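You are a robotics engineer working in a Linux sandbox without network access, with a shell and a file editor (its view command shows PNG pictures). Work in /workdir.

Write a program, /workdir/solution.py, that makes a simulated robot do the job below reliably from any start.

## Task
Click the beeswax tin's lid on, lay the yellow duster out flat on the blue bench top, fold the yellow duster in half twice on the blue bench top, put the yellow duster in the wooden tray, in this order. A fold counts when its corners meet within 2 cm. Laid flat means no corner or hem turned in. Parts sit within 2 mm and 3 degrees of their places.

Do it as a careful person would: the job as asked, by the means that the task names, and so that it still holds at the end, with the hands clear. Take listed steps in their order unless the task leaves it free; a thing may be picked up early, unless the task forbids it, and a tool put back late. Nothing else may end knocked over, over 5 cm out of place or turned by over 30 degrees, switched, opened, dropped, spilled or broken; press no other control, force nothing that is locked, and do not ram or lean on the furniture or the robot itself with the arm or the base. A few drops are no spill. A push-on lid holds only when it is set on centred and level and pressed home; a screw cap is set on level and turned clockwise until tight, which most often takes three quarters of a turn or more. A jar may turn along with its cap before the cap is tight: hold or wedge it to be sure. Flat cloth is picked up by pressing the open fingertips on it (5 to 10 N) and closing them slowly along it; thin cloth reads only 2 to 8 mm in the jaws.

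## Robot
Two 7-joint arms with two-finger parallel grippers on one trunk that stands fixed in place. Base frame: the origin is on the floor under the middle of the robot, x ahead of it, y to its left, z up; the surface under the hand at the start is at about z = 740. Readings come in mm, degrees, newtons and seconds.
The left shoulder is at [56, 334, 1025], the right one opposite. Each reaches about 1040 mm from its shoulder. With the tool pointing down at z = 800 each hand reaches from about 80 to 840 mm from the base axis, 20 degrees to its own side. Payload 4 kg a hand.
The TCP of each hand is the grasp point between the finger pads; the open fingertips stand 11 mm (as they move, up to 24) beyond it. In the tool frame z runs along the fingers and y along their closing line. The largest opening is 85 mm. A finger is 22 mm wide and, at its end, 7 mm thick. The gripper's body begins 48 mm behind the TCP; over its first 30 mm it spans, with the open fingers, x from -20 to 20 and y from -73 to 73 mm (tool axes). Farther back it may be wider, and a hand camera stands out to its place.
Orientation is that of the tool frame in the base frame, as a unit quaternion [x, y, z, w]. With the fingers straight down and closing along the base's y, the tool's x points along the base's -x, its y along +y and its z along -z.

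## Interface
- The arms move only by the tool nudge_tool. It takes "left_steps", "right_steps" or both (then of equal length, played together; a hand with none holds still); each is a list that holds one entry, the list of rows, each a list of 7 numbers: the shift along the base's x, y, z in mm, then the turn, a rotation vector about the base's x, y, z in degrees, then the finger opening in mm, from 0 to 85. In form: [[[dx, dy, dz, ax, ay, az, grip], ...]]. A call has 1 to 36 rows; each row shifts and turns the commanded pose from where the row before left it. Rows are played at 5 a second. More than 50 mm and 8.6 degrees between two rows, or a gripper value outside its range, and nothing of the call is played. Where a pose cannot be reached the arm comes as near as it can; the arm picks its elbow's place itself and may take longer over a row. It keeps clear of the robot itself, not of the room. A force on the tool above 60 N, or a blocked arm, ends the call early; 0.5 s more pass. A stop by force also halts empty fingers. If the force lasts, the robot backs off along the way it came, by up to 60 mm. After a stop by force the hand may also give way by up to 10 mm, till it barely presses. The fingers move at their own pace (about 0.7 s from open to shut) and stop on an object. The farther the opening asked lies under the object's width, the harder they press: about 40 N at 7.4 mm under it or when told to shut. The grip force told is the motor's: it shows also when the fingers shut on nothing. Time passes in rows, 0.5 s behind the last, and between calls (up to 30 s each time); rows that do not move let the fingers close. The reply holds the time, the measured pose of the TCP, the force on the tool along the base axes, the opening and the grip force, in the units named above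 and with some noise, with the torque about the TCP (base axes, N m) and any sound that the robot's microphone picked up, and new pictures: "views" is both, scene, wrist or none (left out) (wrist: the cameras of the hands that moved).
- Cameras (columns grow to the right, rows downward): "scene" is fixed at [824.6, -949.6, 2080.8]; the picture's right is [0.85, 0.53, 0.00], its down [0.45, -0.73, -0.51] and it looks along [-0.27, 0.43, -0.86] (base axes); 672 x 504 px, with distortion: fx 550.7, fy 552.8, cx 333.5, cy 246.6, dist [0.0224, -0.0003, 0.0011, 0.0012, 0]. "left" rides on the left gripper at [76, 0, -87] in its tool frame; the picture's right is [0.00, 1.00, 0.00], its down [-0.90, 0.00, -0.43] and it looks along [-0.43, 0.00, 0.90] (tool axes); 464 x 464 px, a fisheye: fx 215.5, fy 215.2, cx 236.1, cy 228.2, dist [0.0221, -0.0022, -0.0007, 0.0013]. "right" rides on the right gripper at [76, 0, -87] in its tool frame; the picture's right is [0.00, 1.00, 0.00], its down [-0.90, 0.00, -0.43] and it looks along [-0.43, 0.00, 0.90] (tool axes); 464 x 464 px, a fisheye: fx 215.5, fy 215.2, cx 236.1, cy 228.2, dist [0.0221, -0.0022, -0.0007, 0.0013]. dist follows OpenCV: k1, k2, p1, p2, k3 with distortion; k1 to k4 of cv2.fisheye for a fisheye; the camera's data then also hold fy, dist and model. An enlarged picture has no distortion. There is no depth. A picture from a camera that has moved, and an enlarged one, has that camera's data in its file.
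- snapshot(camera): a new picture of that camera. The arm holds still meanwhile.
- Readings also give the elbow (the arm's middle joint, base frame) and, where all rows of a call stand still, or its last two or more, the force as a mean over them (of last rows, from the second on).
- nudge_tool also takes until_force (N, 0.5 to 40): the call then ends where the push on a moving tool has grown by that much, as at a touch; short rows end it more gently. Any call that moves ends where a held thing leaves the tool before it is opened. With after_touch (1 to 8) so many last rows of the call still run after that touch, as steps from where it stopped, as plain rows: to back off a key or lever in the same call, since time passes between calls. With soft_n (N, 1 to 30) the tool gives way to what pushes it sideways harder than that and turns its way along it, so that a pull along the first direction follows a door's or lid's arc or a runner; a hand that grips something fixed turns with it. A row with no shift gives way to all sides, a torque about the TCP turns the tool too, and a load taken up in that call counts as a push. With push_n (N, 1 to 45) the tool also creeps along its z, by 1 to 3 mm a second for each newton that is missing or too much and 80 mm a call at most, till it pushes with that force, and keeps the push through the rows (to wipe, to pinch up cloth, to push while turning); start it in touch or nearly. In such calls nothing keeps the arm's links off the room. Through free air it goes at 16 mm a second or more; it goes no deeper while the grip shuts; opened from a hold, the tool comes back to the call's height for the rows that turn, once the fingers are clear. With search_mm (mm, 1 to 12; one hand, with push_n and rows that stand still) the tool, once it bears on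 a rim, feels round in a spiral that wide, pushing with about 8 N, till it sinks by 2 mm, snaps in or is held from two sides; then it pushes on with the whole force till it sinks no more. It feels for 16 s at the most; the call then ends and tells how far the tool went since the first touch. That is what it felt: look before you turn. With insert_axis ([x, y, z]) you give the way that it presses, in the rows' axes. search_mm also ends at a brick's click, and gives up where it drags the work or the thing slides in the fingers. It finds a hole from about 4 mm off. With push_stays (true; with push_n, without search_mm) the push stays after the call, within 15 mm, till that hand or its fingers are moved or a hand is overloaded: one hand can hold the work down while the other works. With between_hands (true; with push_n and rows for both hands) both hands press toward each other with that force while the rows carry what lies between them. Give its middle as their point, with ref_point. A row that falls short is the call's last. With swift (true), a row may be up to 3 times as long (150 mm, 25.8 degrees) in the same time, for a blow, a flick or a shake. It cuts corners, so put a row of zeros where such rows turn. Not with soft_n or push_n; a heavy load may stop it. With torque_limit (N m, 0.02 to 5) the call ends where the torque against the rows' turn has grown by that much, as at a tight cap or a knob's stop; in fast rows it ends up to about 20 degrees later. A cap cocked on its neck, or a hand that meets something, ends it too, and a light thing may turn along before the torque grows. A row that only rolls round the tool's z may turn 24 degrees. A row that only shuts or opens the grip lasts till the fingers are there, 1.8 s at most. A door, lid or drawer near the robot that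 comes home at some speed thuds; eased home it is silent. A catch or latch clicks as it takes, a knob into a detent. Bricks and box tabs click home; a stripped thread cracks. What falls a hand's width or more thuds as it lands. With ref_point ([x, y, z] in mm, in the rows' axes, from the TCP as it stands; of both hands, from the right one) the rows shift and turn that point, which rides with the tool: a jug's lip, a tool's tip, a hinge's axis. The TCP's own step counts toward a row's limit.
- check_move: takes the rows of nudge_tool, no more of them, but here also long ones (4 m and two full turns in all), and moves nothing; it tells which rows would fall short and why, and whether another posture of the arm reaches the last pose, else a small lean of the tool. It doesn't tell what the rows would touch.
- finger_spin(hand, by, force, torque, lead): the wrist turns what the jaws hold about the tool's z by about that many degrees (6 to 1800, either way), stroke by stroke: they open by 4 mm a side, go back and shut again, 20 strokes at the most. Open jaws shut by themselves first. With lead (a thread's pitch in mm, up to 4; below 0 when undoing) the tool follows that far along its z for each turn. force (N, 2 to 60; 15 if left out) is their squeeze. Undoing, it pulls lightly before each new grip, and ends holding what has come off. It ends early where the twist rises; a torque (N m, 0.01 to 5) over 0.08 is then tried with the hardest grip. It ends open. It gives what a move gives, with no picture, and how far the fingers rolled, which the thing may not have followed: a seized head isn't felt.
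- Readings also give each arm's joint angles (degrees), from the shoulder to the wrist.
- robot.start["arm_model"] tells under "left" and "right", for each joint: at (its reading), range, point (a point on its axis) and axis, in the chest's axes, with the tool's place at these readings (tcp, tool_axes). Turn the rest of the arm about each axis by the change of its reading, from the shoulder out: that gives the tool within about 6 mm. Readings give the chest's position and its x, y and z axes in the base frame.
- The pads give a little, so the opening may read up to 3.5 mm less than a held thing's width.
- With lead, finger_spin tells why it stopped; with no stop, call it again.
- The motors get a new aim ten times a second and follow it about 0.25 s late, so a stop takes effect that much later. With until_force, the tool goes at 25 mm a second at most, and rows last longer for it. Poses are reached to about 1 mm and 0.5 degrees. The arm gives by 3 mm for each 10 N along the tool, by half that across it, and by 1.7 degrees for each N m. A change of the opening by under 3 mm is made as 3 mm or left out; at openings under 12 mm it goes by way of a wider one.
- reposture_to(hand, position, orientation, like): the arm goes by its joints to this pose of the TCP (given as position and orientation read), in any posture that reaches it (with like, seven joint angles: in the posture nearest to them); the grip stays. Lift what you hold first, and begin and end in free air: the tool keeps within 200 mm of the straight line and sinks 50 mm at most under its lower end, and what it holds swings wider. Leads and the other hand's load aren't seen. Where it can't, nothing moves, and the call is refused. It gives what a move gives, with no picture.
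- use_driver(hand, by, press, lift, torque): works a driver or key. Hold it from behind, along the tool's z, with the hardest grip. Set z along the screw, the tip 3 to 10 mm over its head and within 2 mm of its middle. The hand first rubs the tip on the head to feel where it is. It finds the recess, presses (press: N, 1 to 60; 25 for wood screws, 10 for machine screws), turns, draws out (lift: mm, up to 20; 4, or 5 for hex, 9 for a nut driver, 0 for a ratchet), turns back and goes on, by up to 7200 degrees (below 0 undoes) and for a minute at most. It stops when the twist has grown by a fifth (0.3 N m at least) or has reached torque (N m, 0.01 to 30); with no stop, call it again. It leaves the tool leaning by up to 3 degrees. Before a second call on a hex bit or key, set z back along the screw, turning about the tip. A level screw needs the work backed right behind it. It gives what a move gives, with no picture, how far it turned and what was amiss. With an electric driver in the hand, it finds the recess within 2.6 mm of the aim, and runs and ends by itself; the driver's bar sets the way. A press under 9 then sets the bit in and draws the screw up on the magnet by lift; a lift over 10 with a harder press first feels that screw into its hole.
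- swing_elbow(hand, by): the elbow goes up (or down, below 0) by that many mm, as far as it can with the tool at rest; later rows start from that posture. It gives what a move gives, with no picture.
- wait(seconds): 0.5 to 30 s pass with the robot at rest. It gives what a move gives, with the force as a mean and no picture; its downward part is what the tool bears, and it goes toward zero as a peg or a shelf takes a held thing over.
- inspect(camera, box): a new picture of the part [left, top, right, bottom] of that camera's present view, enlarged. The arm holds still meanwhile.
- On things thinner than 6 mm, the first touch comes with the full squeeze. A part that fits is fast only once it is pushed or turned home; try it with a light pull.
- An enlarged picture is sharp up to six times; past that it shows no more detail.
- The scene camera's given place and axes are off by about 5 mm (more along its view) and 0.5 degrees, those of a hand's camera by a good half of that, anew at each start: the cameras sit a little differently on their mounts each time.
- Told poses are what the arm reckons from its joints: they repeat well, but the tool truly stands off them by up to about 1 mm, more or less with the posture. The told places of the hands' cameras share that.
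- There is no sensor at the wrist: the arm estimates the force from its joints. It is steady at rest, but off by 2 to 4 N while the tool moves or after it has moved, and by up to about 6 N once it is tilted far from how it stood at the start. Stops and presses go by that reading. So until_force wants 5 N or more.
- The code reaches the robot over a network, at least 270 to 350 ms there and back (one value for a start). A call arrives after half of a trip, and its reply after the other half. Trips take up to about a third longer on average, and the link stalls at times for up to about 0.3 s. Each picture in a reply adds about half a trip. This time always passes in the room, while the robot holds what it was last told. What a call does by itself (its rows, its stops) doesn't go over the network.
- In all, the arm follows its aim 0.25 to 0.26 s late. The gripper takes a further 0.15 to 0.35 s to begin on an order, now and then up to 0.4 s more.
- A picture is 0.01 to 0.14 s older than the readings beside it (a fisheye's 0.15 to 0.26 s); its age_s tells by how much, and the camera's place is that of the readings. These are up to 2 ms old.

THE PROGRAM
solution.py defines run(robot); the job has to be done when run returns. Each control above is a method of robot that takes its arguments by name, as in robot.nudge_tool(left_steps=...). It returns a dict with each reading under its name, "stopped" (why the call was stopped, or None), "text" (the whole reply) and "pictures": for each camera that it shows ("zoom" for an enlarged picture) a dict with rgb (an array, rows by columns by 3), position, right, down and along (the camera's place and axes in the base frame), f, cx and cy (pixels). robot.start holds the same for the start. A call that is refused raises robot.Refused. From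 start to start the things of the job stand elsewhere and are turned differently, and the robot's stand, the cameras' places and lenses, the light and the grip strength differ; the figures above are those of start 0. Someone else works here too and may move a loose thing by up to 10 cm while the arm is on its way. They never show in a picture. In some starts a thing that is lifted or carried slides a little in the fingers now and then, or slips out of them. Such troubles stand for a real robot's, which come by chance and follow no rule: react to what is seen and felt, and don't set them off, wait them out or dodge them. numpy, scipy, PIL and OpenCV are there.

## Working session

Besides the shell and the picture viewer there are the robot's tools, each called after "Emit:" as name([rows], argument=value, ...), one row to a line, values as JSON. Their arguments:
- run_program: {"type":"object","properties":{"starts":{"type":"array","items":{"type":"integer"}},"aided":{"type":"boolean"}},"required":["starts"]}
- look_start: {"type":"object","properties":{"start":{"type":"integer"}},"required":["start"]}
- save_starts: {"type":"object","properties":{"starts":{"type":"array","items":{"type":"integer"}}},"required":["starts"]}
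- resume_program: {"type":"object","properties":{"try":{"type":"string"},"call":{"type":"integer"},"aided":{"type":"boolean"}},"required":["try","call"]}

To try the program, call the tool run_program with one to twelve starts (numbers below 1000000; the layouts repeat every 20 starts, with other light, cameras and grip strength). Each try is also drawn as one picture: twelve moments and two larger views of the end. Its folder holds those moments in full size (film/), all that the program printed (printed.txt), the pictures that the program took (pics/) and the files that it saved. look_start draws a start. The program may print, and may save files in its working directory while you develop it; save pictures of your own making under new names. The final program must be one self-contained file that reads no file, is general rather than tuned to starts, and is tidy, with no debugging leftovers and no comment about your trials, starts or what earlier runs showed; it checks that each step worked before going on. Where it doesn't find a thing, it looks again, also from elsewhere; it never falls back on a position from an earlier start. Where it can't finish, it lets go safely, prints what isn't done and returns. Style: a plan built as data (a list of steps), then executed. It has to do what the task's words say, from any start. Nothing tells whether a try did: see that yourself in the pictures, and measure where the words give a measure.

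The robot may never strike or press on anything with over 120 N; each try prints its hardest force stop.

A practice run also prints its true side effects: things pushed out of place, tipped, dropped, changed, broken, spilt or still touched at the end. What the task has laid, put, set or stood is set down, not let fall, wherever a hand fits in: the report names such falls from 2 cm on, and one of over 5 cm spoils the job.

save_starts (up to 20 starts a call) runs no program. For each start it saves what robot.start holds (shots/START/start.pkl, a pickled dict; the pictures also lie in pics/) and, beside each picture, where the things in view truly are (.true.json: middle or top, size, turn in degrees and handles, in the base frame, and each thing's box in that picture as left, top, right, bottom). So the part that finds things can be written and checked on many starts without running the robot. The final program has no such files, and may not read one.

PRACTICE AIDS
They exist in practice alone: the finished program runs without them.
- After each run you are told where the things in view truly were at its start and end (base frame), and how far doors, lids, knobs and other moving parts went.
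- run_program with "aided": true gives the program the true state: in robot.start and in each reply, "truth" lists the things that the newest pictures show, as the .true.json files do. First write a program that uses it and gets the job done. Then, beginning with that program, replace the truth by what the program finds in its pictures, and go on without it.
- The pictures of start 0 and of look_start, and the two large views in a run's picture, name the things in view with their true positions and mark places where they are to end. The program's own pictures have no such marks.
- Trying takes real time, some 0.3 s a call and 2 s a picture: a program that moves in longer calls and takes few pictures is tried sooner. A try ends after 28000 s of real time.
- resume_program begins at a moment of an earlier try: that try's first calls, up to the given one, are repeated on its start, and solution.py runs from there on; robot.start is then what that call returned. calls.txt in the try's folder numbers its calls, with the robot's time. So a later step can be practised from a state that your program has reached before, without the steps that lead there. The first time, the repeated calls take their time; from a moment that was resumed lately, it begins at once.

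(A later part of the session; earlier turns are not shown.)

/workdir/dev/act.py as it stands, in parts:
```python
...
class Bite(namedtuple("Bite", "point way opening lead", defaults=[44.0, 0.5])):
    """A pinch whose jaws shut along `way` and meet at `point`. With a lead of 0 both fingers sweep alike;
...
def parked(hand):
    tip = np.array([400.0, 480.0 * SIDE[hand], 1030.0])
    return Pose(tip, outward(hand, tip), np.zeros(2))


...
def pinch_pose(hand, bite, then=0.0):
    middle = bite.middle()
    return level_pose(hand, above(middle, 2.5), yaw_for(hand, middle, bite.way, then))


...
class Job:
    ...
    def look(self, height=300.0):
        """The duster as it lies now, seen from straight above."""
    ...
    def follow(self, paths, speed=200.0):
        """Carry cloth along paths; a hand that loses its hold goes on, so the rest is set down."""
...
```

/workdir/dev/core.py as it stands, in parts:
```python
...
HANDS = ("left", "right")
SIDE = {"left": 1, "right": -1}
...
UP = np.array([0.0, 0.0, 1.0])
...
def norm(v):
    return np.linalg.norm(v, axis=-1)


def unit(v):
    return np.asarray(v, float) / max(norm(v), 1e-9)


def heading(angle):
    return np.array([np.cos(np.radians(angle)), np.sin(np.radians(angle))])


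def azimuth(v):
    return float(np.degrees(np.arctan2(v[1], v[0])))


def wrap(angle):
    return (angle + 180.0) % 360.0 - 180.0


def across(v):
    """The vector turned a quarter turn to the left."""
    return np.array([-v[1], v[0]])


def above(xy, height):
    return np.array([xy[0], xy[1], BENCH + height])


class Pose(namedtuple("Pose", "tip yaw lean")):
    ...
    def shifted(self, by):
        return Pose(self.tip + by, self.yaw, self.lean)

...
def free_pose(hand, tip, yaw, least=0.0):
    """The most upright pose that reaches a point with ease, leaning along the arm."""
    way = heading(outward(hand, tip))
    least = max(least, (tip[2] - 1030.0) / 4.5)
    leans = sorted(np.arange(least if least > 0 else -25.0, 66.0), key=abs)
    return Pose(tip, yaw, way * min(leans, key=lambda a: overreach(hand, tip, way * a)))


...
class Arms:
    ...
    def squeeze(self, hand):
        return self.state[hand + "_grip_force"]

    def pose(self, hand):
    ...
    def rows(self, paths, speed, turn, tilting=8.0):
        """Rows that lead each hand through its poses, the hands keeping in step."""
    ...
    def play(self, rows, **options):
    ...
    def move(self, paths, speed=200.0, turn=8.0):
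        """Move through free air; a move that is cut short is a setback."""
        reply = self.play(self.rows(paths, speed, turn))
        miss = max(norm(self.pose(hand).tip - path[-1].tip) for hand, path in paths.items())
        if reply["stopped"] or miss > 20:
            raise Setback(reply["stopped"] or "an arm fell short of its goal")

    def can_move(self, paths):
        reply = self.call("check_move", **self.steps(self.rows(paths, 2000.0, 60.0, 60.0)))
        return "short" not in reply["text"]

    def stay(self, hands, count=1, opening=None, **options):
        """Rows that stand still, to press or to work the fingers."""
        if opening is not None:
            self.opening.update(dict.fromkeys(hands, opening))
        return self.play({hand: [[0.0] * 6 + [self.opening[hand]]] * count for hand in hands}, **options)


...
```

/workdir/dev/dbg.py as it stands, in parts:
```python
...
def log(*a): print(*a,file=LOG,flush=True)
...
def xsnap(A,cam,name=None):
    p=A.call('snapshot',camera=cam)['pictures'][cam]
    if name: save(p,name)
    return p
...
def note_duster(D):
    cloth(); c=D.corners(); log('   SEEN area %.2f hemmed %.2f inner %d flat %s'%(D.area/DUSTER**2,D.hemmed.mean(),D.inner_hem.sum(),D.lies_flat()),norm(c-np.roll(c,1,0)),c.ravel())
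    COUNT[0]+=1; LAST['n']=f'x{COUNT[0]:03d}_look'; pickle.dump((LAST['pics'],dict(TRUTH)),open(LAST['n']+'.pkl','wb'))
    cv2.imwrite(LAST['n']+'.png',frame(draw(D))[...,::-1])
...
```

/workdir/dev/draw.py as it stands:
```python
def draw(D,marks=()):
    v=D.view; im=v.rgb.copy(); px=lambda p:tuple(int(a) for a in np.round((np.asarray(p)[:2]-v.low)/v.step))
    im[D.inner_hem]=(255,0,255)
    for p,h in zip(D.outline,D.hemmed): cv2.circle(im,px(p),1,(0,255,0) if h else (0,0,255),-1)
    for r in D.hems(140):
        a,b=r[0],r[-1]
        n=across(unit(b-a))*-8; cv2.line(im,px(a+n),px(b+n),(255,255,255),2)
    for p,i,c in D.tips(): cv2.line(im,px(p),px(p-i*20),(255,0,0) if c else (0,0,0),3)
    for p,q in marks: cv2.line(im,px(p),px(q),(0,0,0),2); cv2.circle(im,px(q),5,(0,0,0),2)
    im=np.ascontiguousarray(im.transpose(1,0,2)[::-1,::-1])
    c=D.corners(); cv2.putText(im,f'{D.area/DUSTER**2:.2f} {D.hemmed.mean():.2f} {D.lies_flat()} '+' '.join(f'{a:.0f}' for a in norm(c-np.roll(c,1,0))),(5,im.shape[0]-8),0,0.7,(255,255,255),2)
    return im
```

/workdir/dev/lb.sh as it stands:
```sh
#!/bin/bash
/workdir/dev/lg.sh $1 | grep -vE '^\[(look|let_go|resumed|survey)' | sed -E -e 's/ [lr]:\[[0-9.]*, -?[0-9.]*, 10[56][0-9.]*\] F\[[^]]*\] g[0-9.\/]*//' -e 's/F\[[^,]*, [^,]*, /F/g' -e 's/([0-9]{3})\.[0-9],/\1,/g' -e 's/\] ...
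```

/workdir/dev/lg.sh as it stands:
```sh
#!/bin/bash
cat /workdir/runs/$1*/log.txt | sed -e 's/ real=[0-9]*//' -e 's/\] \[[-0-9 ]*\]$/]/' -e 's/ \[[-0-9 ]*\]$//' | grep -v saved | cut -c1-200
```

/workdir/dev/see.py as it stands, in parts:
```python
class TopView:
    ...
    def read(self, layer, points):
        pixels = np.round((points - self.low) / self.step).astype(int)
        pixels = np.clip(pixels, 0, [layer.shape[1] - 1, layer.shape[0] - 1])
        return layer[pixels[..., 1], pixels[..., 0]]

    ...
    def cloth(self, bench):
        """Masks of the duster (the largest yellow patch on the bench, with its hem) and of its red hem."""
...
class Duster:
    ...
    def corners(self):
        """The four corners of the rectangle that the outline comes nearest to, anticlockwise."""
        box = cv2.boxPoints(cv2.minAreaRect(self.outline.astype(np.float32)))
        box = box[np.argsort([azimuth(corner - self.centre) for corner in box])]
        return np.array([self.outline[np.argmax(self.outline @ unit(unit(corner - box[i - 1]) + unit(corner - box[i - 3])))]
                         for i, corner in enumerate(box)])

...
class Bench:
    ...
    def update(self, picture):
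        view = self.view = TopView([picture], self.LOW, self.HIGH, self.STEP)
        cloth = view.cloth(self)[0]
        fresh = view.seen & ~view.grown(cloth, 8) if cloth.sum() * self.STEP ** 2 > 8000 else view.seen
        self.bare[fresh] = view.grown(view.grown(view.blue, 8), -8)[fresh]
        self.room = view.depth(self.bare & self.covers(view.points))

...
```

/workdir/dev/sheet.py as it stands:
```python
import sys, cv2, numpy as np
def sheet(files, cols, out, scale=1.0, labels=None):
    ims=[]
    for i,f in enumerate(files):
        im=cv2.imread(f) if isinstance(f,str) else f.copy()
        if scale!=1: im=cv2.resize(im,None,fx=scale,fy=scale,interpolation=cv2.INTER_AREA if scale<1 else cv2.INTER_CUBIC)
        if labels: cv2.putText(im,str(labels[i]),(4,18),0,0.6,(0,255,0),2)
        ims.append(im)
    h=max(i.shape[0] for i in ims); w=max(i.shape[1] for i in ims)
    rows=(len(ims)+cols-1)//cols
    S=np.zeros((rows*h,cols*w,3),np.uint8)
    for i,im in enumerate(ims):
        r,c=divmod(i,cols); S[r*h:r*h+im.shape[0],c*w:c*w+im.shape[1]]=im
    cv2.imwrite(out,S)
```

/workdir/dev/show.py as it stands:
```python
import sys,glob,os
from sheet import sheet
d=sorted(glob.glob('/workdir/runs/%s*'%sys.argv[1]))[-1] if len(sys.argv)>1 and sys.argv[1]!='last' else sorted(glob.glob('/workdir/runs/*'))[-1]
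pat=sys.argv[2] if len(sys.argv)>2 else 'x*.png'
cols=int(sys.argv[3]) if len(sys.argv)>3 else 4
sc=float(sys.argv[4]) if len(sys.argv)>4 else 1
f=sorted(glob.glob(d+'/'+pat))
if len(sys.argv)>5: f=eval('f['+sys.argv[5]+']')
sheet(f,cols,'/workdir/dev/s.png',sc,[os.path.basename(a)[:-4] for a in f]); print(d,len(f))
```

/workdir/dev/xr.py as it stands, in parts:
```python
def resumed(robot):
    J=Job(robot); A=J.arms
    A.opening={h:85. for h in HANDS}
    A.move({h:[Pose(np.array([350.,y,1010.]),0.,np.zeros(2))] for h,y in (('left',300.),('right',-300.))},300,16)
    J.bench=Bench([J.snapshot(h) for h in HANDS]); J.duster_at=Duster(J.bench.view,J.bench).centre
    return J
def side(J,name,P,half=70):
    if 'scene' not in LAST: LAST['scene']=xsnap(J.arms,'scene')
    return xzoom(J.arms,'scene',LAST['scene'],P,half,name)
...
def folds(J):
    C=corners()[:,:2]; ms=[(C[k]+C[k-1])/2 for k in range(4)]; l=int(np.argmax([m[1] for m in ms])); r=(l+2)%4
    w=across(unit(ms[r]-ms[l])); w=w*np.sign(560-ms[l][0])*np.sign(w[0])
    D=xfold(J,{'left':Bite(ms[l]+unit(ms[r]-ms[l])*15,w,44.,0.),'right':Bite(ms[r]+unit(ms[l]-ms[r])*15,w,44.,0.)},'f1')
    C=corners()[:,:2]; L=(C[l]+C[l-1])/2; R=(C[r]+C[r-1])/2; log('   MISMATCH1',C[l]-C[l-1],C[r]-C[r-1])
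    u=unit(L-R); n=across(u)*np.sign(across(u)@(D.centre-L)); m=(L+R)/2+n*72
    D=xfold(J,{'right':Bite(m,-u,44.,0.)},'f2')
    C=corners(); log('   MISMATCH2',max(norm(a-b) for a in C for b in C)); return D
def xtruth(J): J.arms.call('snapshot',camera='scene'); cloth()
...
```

View /workdir/dev/s.png

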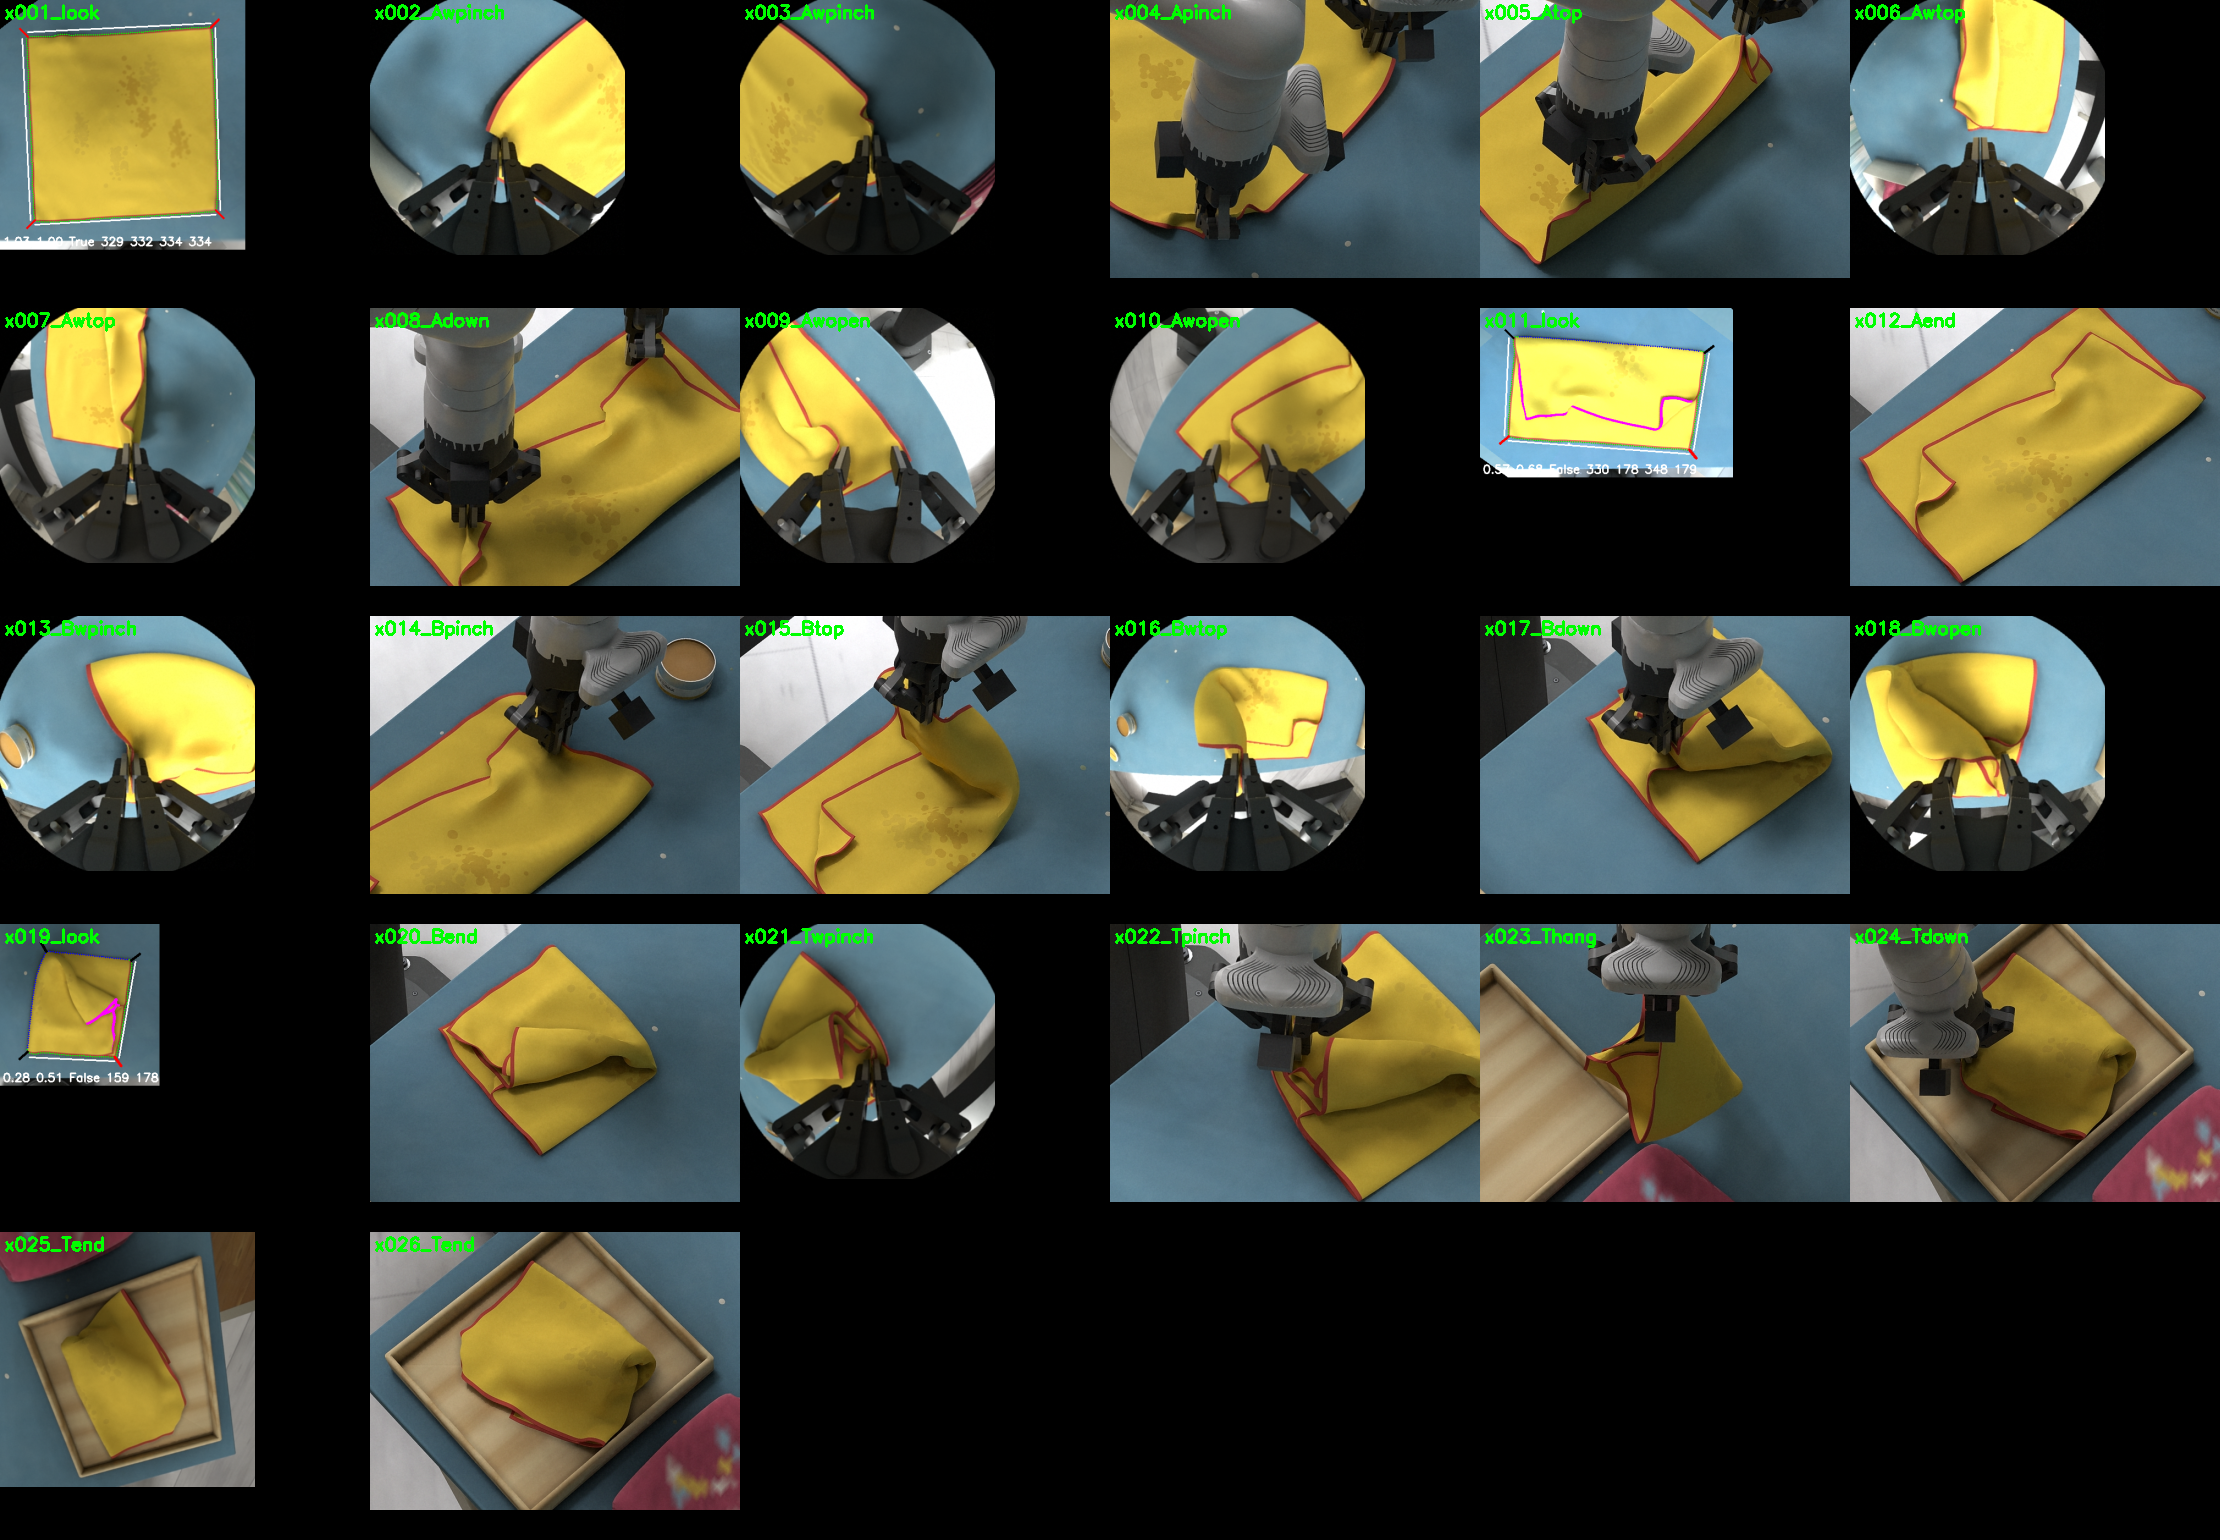

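```bash
cd /workdir
python3 - <<'E'
import json,glob,numpy as np
for s in range(20):
    T={}
    for f in glob.glob(f'shots/{s}/pics/*.true.json'):
        for t in json.load(open(f))['things']: T[t['name']]=t
    b=T['blue bench top']['top']; tr=T['duster tray']; tin=T.get('beeswax tin',{}).get('centre'); lid=T.get('beeswax lid',{}).get('centre'); ba=T.get('wash basket',{}).get('centre'); d=T['yellow duster']
    print(s,'front',b[0]-290,'by',b[1],'tray',tr['top'][:2],tr['yaw'],'tin',tin and tin[:2],'lid',lid and lid[:2],'corr',tin and round(tin[1]-30-(tr['top'][1]+130)),'basket',ba and ba[:2],'heap',d['centre'][:2],d['lies_open'])
E
```

```text
0 front 238.0 by -60.0 tray [391.0, -471.0] -87.0 tin [400.0, 65.0] lid [342.0, 334.0] corr 376 basket [693.0, 370.0] heap [342.0, -72.0] 0.21
1 front 338.0 by -10.0 tray [483.0, -326.0] -95.0 tin [406.0, 381.0] lid [425.0, 507.0] corr 547 basket None heap [431.0, -94.0] 0.22
2 front 388.0 by -60.0 tray [531.0, -470.0] -96.0 tin [595.0, 121.0] lid [478.0, 414.0] corr 431 basket None heap [505.0, -71.0] 0.21
3 front 288.0 by -10.0 tray [427.0, -437.0] -91.0 tin [380.0, 350.0] lid [357.0, 452.0] corr 627 basket None heap [407.0, -17.0] 0.22
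4 front 238.0 by -60.0 tray [388.0, -473.0] -96.0 tin [323.0, 221.0] lid [322.0, 316.0] corr 534 basket [693.0, 370.0] heap [310.0, -59.0] 0.21
5 front 338.0 by 40.0 tray [489.0, -358.0] -94.0 tin [448.0, 374.0] lid [430.0, 583.0] corr 572 basket [793.0, 470.0] heap [398.0, -13.0] 0.22
6 front 388.0 by -10.0 tray [523.0, -404.0] -95.0 tin [473.0, 363.0] lid [441.0, 494.0] corr 607 basket None heap [495.0, -76.0] 0.23
7 front 338.0 by -10.0 tray [491.0, -460.0] -91.0 tin [493.0, 283.0] lid [410.0, 443.0] corr 583 basket [793.0, 420.0] heap [425.0, -65.0] 0.22
8 front 238.0 by -10.0 tray [380.0, -414.0] -94.0 tin [420.0, 159.0] lid [379.0, 302.0] corr 413 basket [693.0, 420.0] heap [337.0, -4.0] 0.22
9 front 338.0 by -160.0 tray [477.0, -574.0] -84.0 tin [446.0, 88.0] lid [411.0, 249.0] corr 502 basket None heap [440.0, -221.0] 0.21
10 front 288.0 by -60.0 tray [414.0, -450.0] -90.0 tin [369.0, 455.0] lid [380.0, 320.0] corr 745 basket [743.0, 370.0] heap [387.0, -122.0] 0.21
11 front 238.0 by -110.0 tray [384.0, -520.0] -85.0 tin [466.0, 39.0] lid [320.0, 204.0] corr 399 basket [693.0, 320.0] heap [312.0, -114.0] 0.22
12 front 338.0 by -60.0 tray [485.0, -452.0] -89.0 tin [461.0, 304.0] lid [405.0, 452.0] corr 596 basket [793.0, 370.0] heap [412.0, -126.0] 0.23
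13 front 438.0 by -10.0 tray [575.0, -466.0] -87.0 tin [530.0, 389.0] lid [590.0, 219.0] corr 695 basket None heap [545.0, -94.0] 0.2
14 front 388.0 by -60.0 tray [518.0, -420.0] -90.0 tin [466.0, 183.0] lid [433.0, 377.0] corr 443 basket None heap [469.0, -131.0] 0.22
15 front 388.0 by -110.0 tray [531.0, -483.0] -92.0 tin [577.0, 94.0] lid [464.0, 385.0] corr 417 basket None heap [517.0, -182.0] 0.23
16 front 288.0 by -10.0 tray [445.0, -406.0] -87.0 tin [340.0, 213.0] lid [312.0, 500.0] corr 459 basket [743.0, 420.0] heap [403.0, -27.0] 0.21
17 front 288.0 by -10.0 tray [438.0, -425.0] -96.0 tin [535.0, 255.0] lid [397.0, 354.0] corr 520 basket [743.0, 420.0] heap [372.0, 15.0] 0.21
18 front 288.0 by -60.0 tray [415.0, -485.0] -89.0 tin [479.0, 58.0] lid [373.0, 224.0] corr 383 basket [743.0, 370.0] heap [364.0, -115.0] 0.21
19 front 438.0 by -60.0 tray [587.0, -475.0] -97.0 tin [532.0, 132.0] lid [500.0, 338.0] corr 447 basket None heap [554.0, -115.0] 0.21
```

```bash
cd /workdir/runs/022_start7; python3 - <<'E'
import cv2,numpy as np
ims=[cv2.resize(cv2.imread(f),(672,672)) for f in ['x012_Aend.png','x005_Atop.png','x004_Apinch.png']]
cv2.imwrite('/workdir/dev/s.png',np.hstack(ims))
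E
```

```text
(no output)
```

View /workdir/dev/s.png

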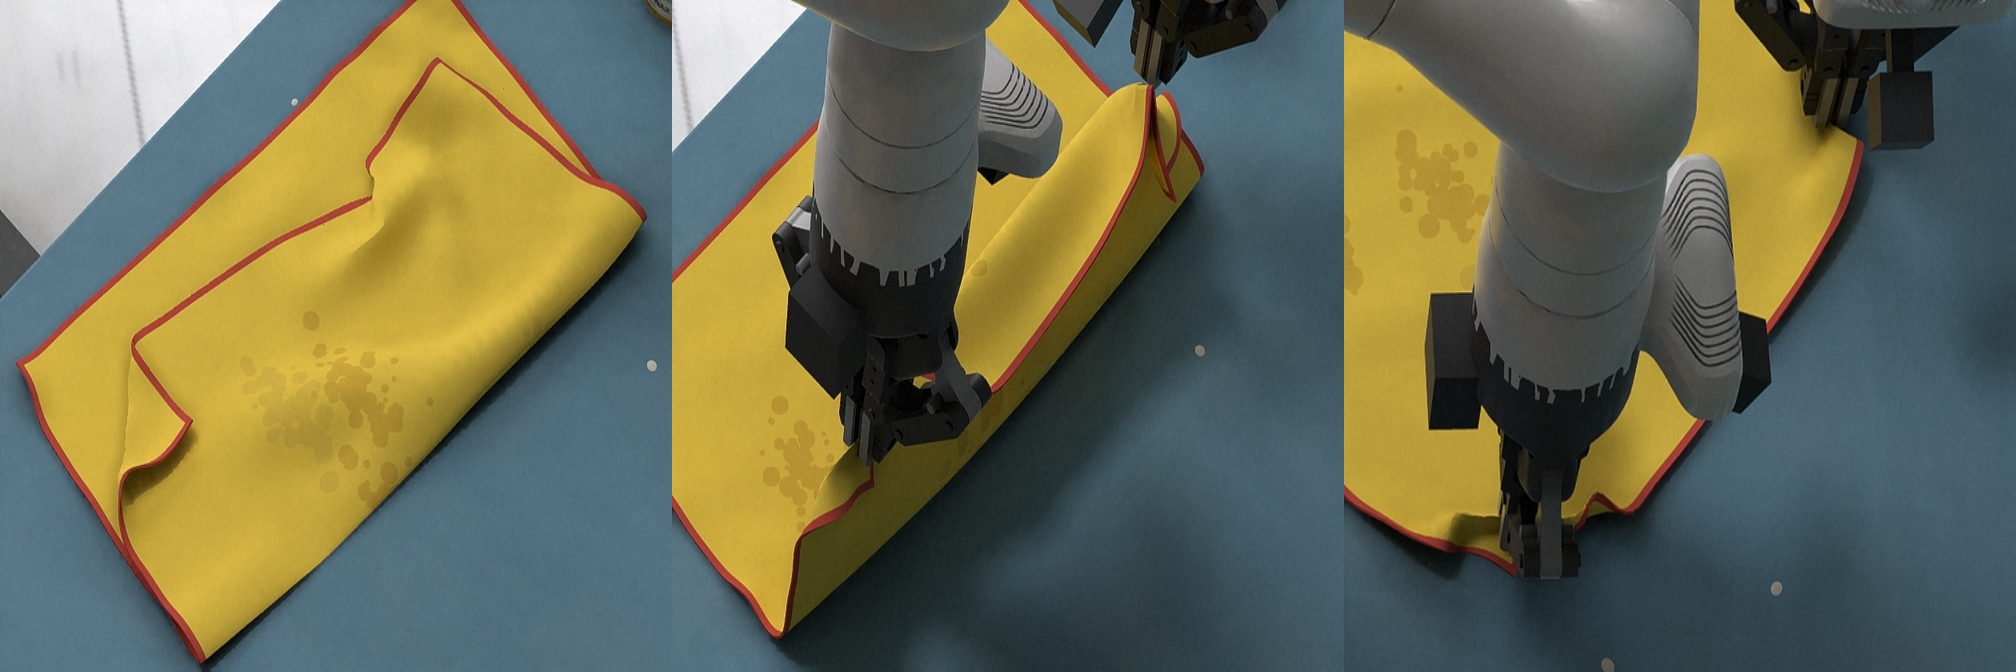

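```bash
cd /workdir/dev; cat > xg.py <<'E'
def here(J,hs): return np.mean([J.arms.pose(h).tip for h in hs],0)
def dist():
    C=corners(); log('   DIST',[f'{i}{j}:{norm(C[i]-C[j]):.0f}' for i in range(4) for j in range(i)])
def sides(D):
    C=D.corners(); out=[]
    for k in range(4):
        a,b=C[k],C[(k+1)%4]; u=unit(b-a); s=(D.outline-a)@u; d=abs((D.outline-a)@across(u))
        out.append(D.hemmed[(d<20)&(s>20)&(s<norm(b-a)-20)].mean())
    return C,np.array(out)
def gpinch(J,bites,poses,tag,f=10,step=6,snap=True):
    A=J.arms
    A.opening.update({h:b.opening for h,b in bites.items()})
    far=max(norm(A.pose(h).tip-p.tip) for h,p in poses.items())>120
    paths={h:[p.shifted(UP*90),p.shifted(UP*14)][not far:] for h,p in poses.items()}
    paths.update({h:[parked(h)]*(1+far) for h in HANDS if h not in bites})
    A.move(paths,300 if far else 200,16)
    t0={h:np.array(A.state[h+'_ft_torque']) for h in bites}; l0=[A.pose(h).lean-poses[h].lean for h in bites]
    A.move({h:[p] for h,p in poses.items()},60); l1=[A.pose(h).lean-poses[h].lean for h in bites]
    A.stay(bites,5,push_n=f)
    for (h,b),a0,a1 in zip(bites.items(),l0,l1):
        t=np.array(A.state[h+'_ft_torque'])-t0[h]; r=np.array([-t[1],t[0]])*1000/f
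        log(f'   {h} load offset {r@b.way:.0f} tilt {a0@b.way:.2f} {a1@b.way:.2f} {(A.pose(h).lean-poses[h].lean)@b.way:.2f} pos err',A.pose(h).tip[:2]-poses[h].tip[:2])
    before=corners(); rows={}
    for h,b in bites.items():
        ops=np.r_[np.linspace(b.opening,14,int((b.opening-14)/step)+1)[1:],0,0,0,0]
        rows[h]=[[*(b.way*b.lead*s),0.1*(-1)**i,0,0,0,o] for i,(s,o) in enumerate(zip(-np.diff(np.r_[b.opening,ops]),ops))]
    A.opening.update(dict.fromkeys(bites,0.)); A.play(rows,push_n=f)
    if min(A.squeeze(h) for h in bites)<12: A.stay(bites,4,push_n=2)
    for h in bites: xsnap(A,h,tag+'wp')
    xtruth(J); log('   MOVED',((corners()-before)[:,:2]@next(iter(bites.values())).way))
def ropen(J,bites,f=6):
    A=J.arms; A.stay(bites,3,push_n=f); A.opening.update({h:b.opening for h,b in bites.items()})
    A.play({h:[[0,0,0.1*(-1)**i,0,0,0,o] for i,o in enumerate([*np.linspace(14,b.opening,4),b.opening,b.opening])] for h,b in bites.items()},push_n=f)
    A.move({h:[A.pose(h).shifted(UP*50)] for h in bites}); xtruth(J)
def gfold1(J,D,opening=60.,bias=0.,lane=0.,endx=600.,comb=True):
    A=J.arms; C=D.corners(); ms=[(C[k]+C[k-1])/2 for k in range(4)]; l=int(np.argmax([m[1] for m in ms])); r=(l+2)%4
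    u=unit(ms[l]-ms[r]); w=-across(u)
    bites={'left':Bite(ms[l]-u*18-w*bias,w,opening,0.),'right':Bite(ms[r]+u*18-w*bias,w,opening,0.)}
    a,b=bites['left'].point,bites['right'].point; turn=wrap(90-azimuth(a-b))
    P={h:pinch_pose(h,bt,turn) for h,bt in bites.items()}; gpinch(J,bites,P,'f1')
    m=(a+b)/2; x0=J.bench.front; log('   front',x0)
    def at(*q): return {h:[free_pose(h,above(np.array(p)+SIDE[h]*heading(azimuth(a-b)+turn*s)*(norm(a-b)/2-1.5),z),P[h].yaw+turn*s) for p,s,z in q] for h in HANDS}
    paths=at((m,0,100),(m,0,185),((x0-35,lane),1,185),((x0-35,lane),1,50),((x0+20,lane),1,45),((endx-20,lane),1,25),((endx,lane),1,7))
    log('   can',A.can_move(paths))
    J.follow({h:p[:4] for h,p in paths.items()}); side(J,'f1hang',here(J,HANDS)-UP*60,70); cloth()
    J.follow({h:p[4:] for h,p in paths.items()},150); xtruth(J)
    A.stay(bites,1,26)
    A.move({h:[A.pose(h).shifted(np.r_[35,0,4.]),A.pose(h).shifted(np.r_[40,0,90.])] for h in bites},[80,200])
    J.duster_at=np.array([endx-60,lane]); D=J.look(); note_duster(D); dist(); side(J,'f1end',above(D.centre,0),50); return D
def strip(D):
    C,H=sides(D); L=norm(np.roll(C,-1,0)-C); k=int(np.argmax(H+L/100))
    S,T=C[k],C[(k+1)%4]; u=unit(T-S); n=across(u); o=(S+T)/2
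    near=D.outline[abs((D.outline-o)@u)<15]; d=(near-o)@n
    return o+n*d.min(),u,n,np.ptp(d)
E
cat > e16.py <<'E'
def run(robot):
    J=resumed(robot); A=J.arms; xtruth(J)
    D=J.look(); note_duster(D)
    D=gfold1(J,D)
    o,u,n,wide=strip(D); log('   strip',o,u,n,wide)
    for inset,op,f,step in ((80,60,10,6),(80,60,18,6),(25,60,10,6),(80,80,6,20)):
        b=Bite(o+n*inset,u,float(op),0.); log('   TRIAL',inset,op,f,step)
        gpinch(J,{'right':b},{'right':pinch_pose('right',b)},'t',f,step); ropen(J,{'right':b})
E
./mk.sh core.py see.py act.py draw.py dbg.py xr.py xg.py e16.py; python3 -c "import ast;ast.parse(open('../solution.py').read())"
```

```text
(no output)
```

Emit:
resume_program(try="runs/020_start7", call=101, aided=true)

```text
start 7: the program ran to its end; ended at 326 s after 74 calls; force stops 0; side effects: none; picture: runs/023_start7/film.png
truly, at the start (base frame, mm): beeswax tin middle [493.0, 283.0, 754.0], turned -9.0 degrees; beeswax lid middle [410.0, 443.0, 745.0], turned 58.0 degrees; yellow duster middle [425.0, -65.0, 759.0], its own corners [[462.0, -10.0, 741.0], [544.0, -85.0, 741.0], [397.0, -27.0, 789.0], [397.0, 20.0, 741.0]], 22% lying open; blue bench top top [628.0, -10.0, 740.0], turned -90.0 degrees; duster tray top [491.0, -460.0, 745.0], turned -91.0 degrees; pink t-shirt middle [798.0, 425.0, 776.0], its own corners (two of the hem, then the upper outer ends) [[728.0, 423.0, 746.0], [789.0, 424.0, 746.0], [828.0, 329.0, 745.0], [741.0, 506.0, 749.0]], the middle of its top edge [883.0, 427.0, 747.0], 19% lying open; wash basket middle [793.0, 420.0, 777.0], turned -90.0 degrees
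truly, at the end (base frame, mm): beeswax tin middle [493.0, 283.0, 754.0], turned -9.0 degrees; beeswax lid middle [410.0, 443.0, 745.0], turned 58.0 degrees; yellow duster middle [542.0, -8.0, 745.0], its own corners [[455.0, -152.0, 742.0], [469.0, -155.0, 741.0], [481.0, 153.0, 741.0], [464.0, 132.0, 751.0]], 46% lying open; blue bench top top [628.0, -10.0, 740.0], turned -90.0 degrees; duster tray top [491.0, -460.0, 745.0], turned -91.0 degrees
```

```bash
cd /workdir/dev; ./lb.sh 023 200 | grep -v ropen; python3 show.py 023 'x*.png' 5 0.7
```

```text
   cloth [[384, -153, 748], [714, -145, 745], [700, 188, 741], [367, 171, 748]] 749.0 1.0
   cloth [[384, -153, 748], [714, -145, 745], [700, 188, 741], [367, 171, 748]] 749.0 1.0
   SEEN area 1.03 hemmed 1.00 inner 0 flat True [329.4 332.8 334.1 333.9] [ 389.4 -153.8  722.  -144.2  704.   189.4  370.4  175.1]
[gpinch] t=213.6 #11 l:[538, 163, 779.3] F0.2 g60.0/0.1 r:[554, -131, 780.6] F-0.1 g60.0/0.0
[gpinch] t=214.8 #12 l:[537, 164, 765.1] F2.9 g60.0/0.1 r:[554, -131, 765.1] F0.0 g60.0/0.0
[gpinch] t=216.7 #13 l:[538, 164, 760.5] F9.9 g60.3/1.0 r:[555, -130, 759.6] F10.3 g61.5/2.0
   left load offset -8 tilt -0.00 -0.00 0.07 pos err [ 0.2 -0.3]
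   right load offset 7 tilt -0.07 -0.09 -0.00 pos err [0.9 0.5]
[gpinch] t=218.4 #14 l:[538, 163, 763.3] F3.4 g45.9/0.4 r:[555, -129, 762.4] F-0.9 g57.6/0.0
     > stopped in row 2 (right hand): the held thing left the tool; the commanded pose is now the measured one
[gpinch] t=221.4 #15 l:[539, 163, 766.6] F1.4 g13.2/20.6 r:[555, -128, 765.7] F2.3 g10.8/20.0
   cloth [[422, -161, 745], [695, -146, 744], [678, 190, 741], [390, 167, 748]] 763.0 0.87
   MOVED [ 37.5 -19.1 -21.9  22.7]
   front 334.0
   check: every row is in reach
   can True
[follow] t=227.8 #20 l:[297, 146, 811.7] F1.2 g13.2/20.8 r:[298, -147, 811.5] F-0.2 g2.7/3.5
   cloth [[293, -167, 648], [323, -166, 653], [306, 166, 651], [265, 148, 643]] 804.0 0.12
[follow] t=232.3 #23 l:[601, 146, 769.8] F0.5 g13.2/20.8 r:[601, -146, 771.5] F4.0 g2.7/3.4
   cloth [[463, -174, 743], [474, -173, 741], [467, 163, 741], [450, 154, 748]] 763.0 0.5
[gfold1] t=235.1 #25 l:[600, 146, 770.2] F0.1 g26.1/0.2 r:[601, -145, 771.9] F-0.4 g26.1/0.0
[gfold1] t=238.0 #26 l:[640, 146, 860.2] F-0.9 g26.1/0.0 r:[641, -146, 858.4] F-1.0 g26.1/0.0
   cloth [[459, -167, 742], [471, -170, 741], [476, 166, 741], [465, 161, 750]] 759.0 0.51
   SEEN area 0.52 hemmed 0.68 inner 0 flat False [333.  159.6 337.8 162.9] [ 465.2 -168.2  624.8 -170.   631.9  167.8  469.1  164.8]
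   DIST ['10:12', '20:333', '21:336', '30:328', '31:331', '32:15']
   strip [459.   -1.6] [-0. -1.] [ 1. -0.] 168.04845175740638
   TRIAL 80 60 10 6
[gpinch] t=247.0 #34 r:[539, -1.8, 779.8] F-1.8 g60.0/0.0
[gpinch] t=249.0 #35 r:[539, -3.0, 765.0] F-1.3 g60.0/0.0
[gpinch] t=250.8 #36 r:[539, -1.5, 759.9] F9.7 g61.5/2.3
   right load offset 16 tilt 0.00 0.00 -0.00 pos err [0.1 1. ]
[gpinch] t=259.5 #37 r:[540, -1.8, 765.8] F8.9 g3.9/20.6
   cloth [[457, -143, 743], [469, -148, 741], [477, 144, 741], [468, 128, 752]] 779.0 0.43
   MOVED [-24. -22.  22.  33.]
   cloth [[456, -160, 743], [468, -163, 741], [484, 164, 741], [473, 150, 750]] 770.0 0.48
   TRIAL 80 60 18 6
[gpinch] t=269.3 #44 r:[539, -2.1, 779.5] F-0.4 g60.0/0.1
[gpinch] t=270.5 #45 r:[539, -3.2, 765.6] F-0.3 g60.0/0.0
[gpinch] t=272.9 #46 r:[540, -1.6, 759.4] F19.3 g63.3/6.4
   right load offset 13 tilt 0.11 0.11 0.34 pos err [1.1 0.8]
[gpinch] t=276.8 #47 r:[543, -1.7, 765.7] F19.0 g12.0/19.0
   cloth [[458, -138, 743], [471, -143, 741], [485, 150, 741], [475, 134, 751]] 777.0 0.43
   MOVED [-21. -20.  14.  16.]
   cloth [[457, -160, 743], [471, -164, 741], [485, 166, 741], [474, 153, 750]] 770.0 0.49
   TRIAL 25 60 10 6
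[gpinch] t=285.9 #54 r:[484, -1.7, 779.8] F-0.9 g59.7/0.1
[gpinch] t=287.1 #55 r:[483, -1.9, 764.9] F-1.0 g59.7/0.1
[gpinch] t=289.0 #56 r:[484, -0.9, 760.6] F10.0 g61.2/3.0
   right load offset -6 tilt 0.11 0.12 0.12 pos err [-0.1  0.9]
[gpinch] t=299.1 #57 r:[485, 1.5, 766.5] F10.6 g7.5/7.0
[gpinch] t=300.8 #58 r:[484, 0.0, 766.7] F2.6 g6.3/3.9
   cloth [[448, -138, 742], [461, -143, 741], [473, 150, 741], [458, 127, 751]] 778.0 0.45
   MOVED [-21.9 -20.9  16.1  26.2]
   cloth [[459, -163, 742], [472, -166, 741], [480, 162, 741], [463, 141, 750]] 771.0 0.49
   TRIAL 80 80 6 20
[gpinch] t=309.8 #65 r:[539, -3.6, 778.9] F0.1 g80.1/0.1
[gpinch] t=311.1 #66 r:[538, -1.8, 765.7] F0.2 g80.1/0.1
[gpinch] t=312.9 #67 r:[539, -1.3, 754.7] F2.0 g80.4/0.6
   right load offset -7 tilt 0.11 0.23 -0.00 pos err [0.1 1.2]
[gpinch] t=317.6 #68 r:[540, -2.0, 765.9] F6.3 g12.0/19.2
   cloth [[456, -129, 742], [469, -133, 741], [481, 130, 741], [464, 109, 751]] 782.0 0.39
   MOVED [-34. -33.  32.  32.]
   cloth [[455, -152, 742], [469, -155, 741], [481, 153, 741], [464, 132, 751]] 775.0 0.46
/workdir/runs/023_start7 10
```

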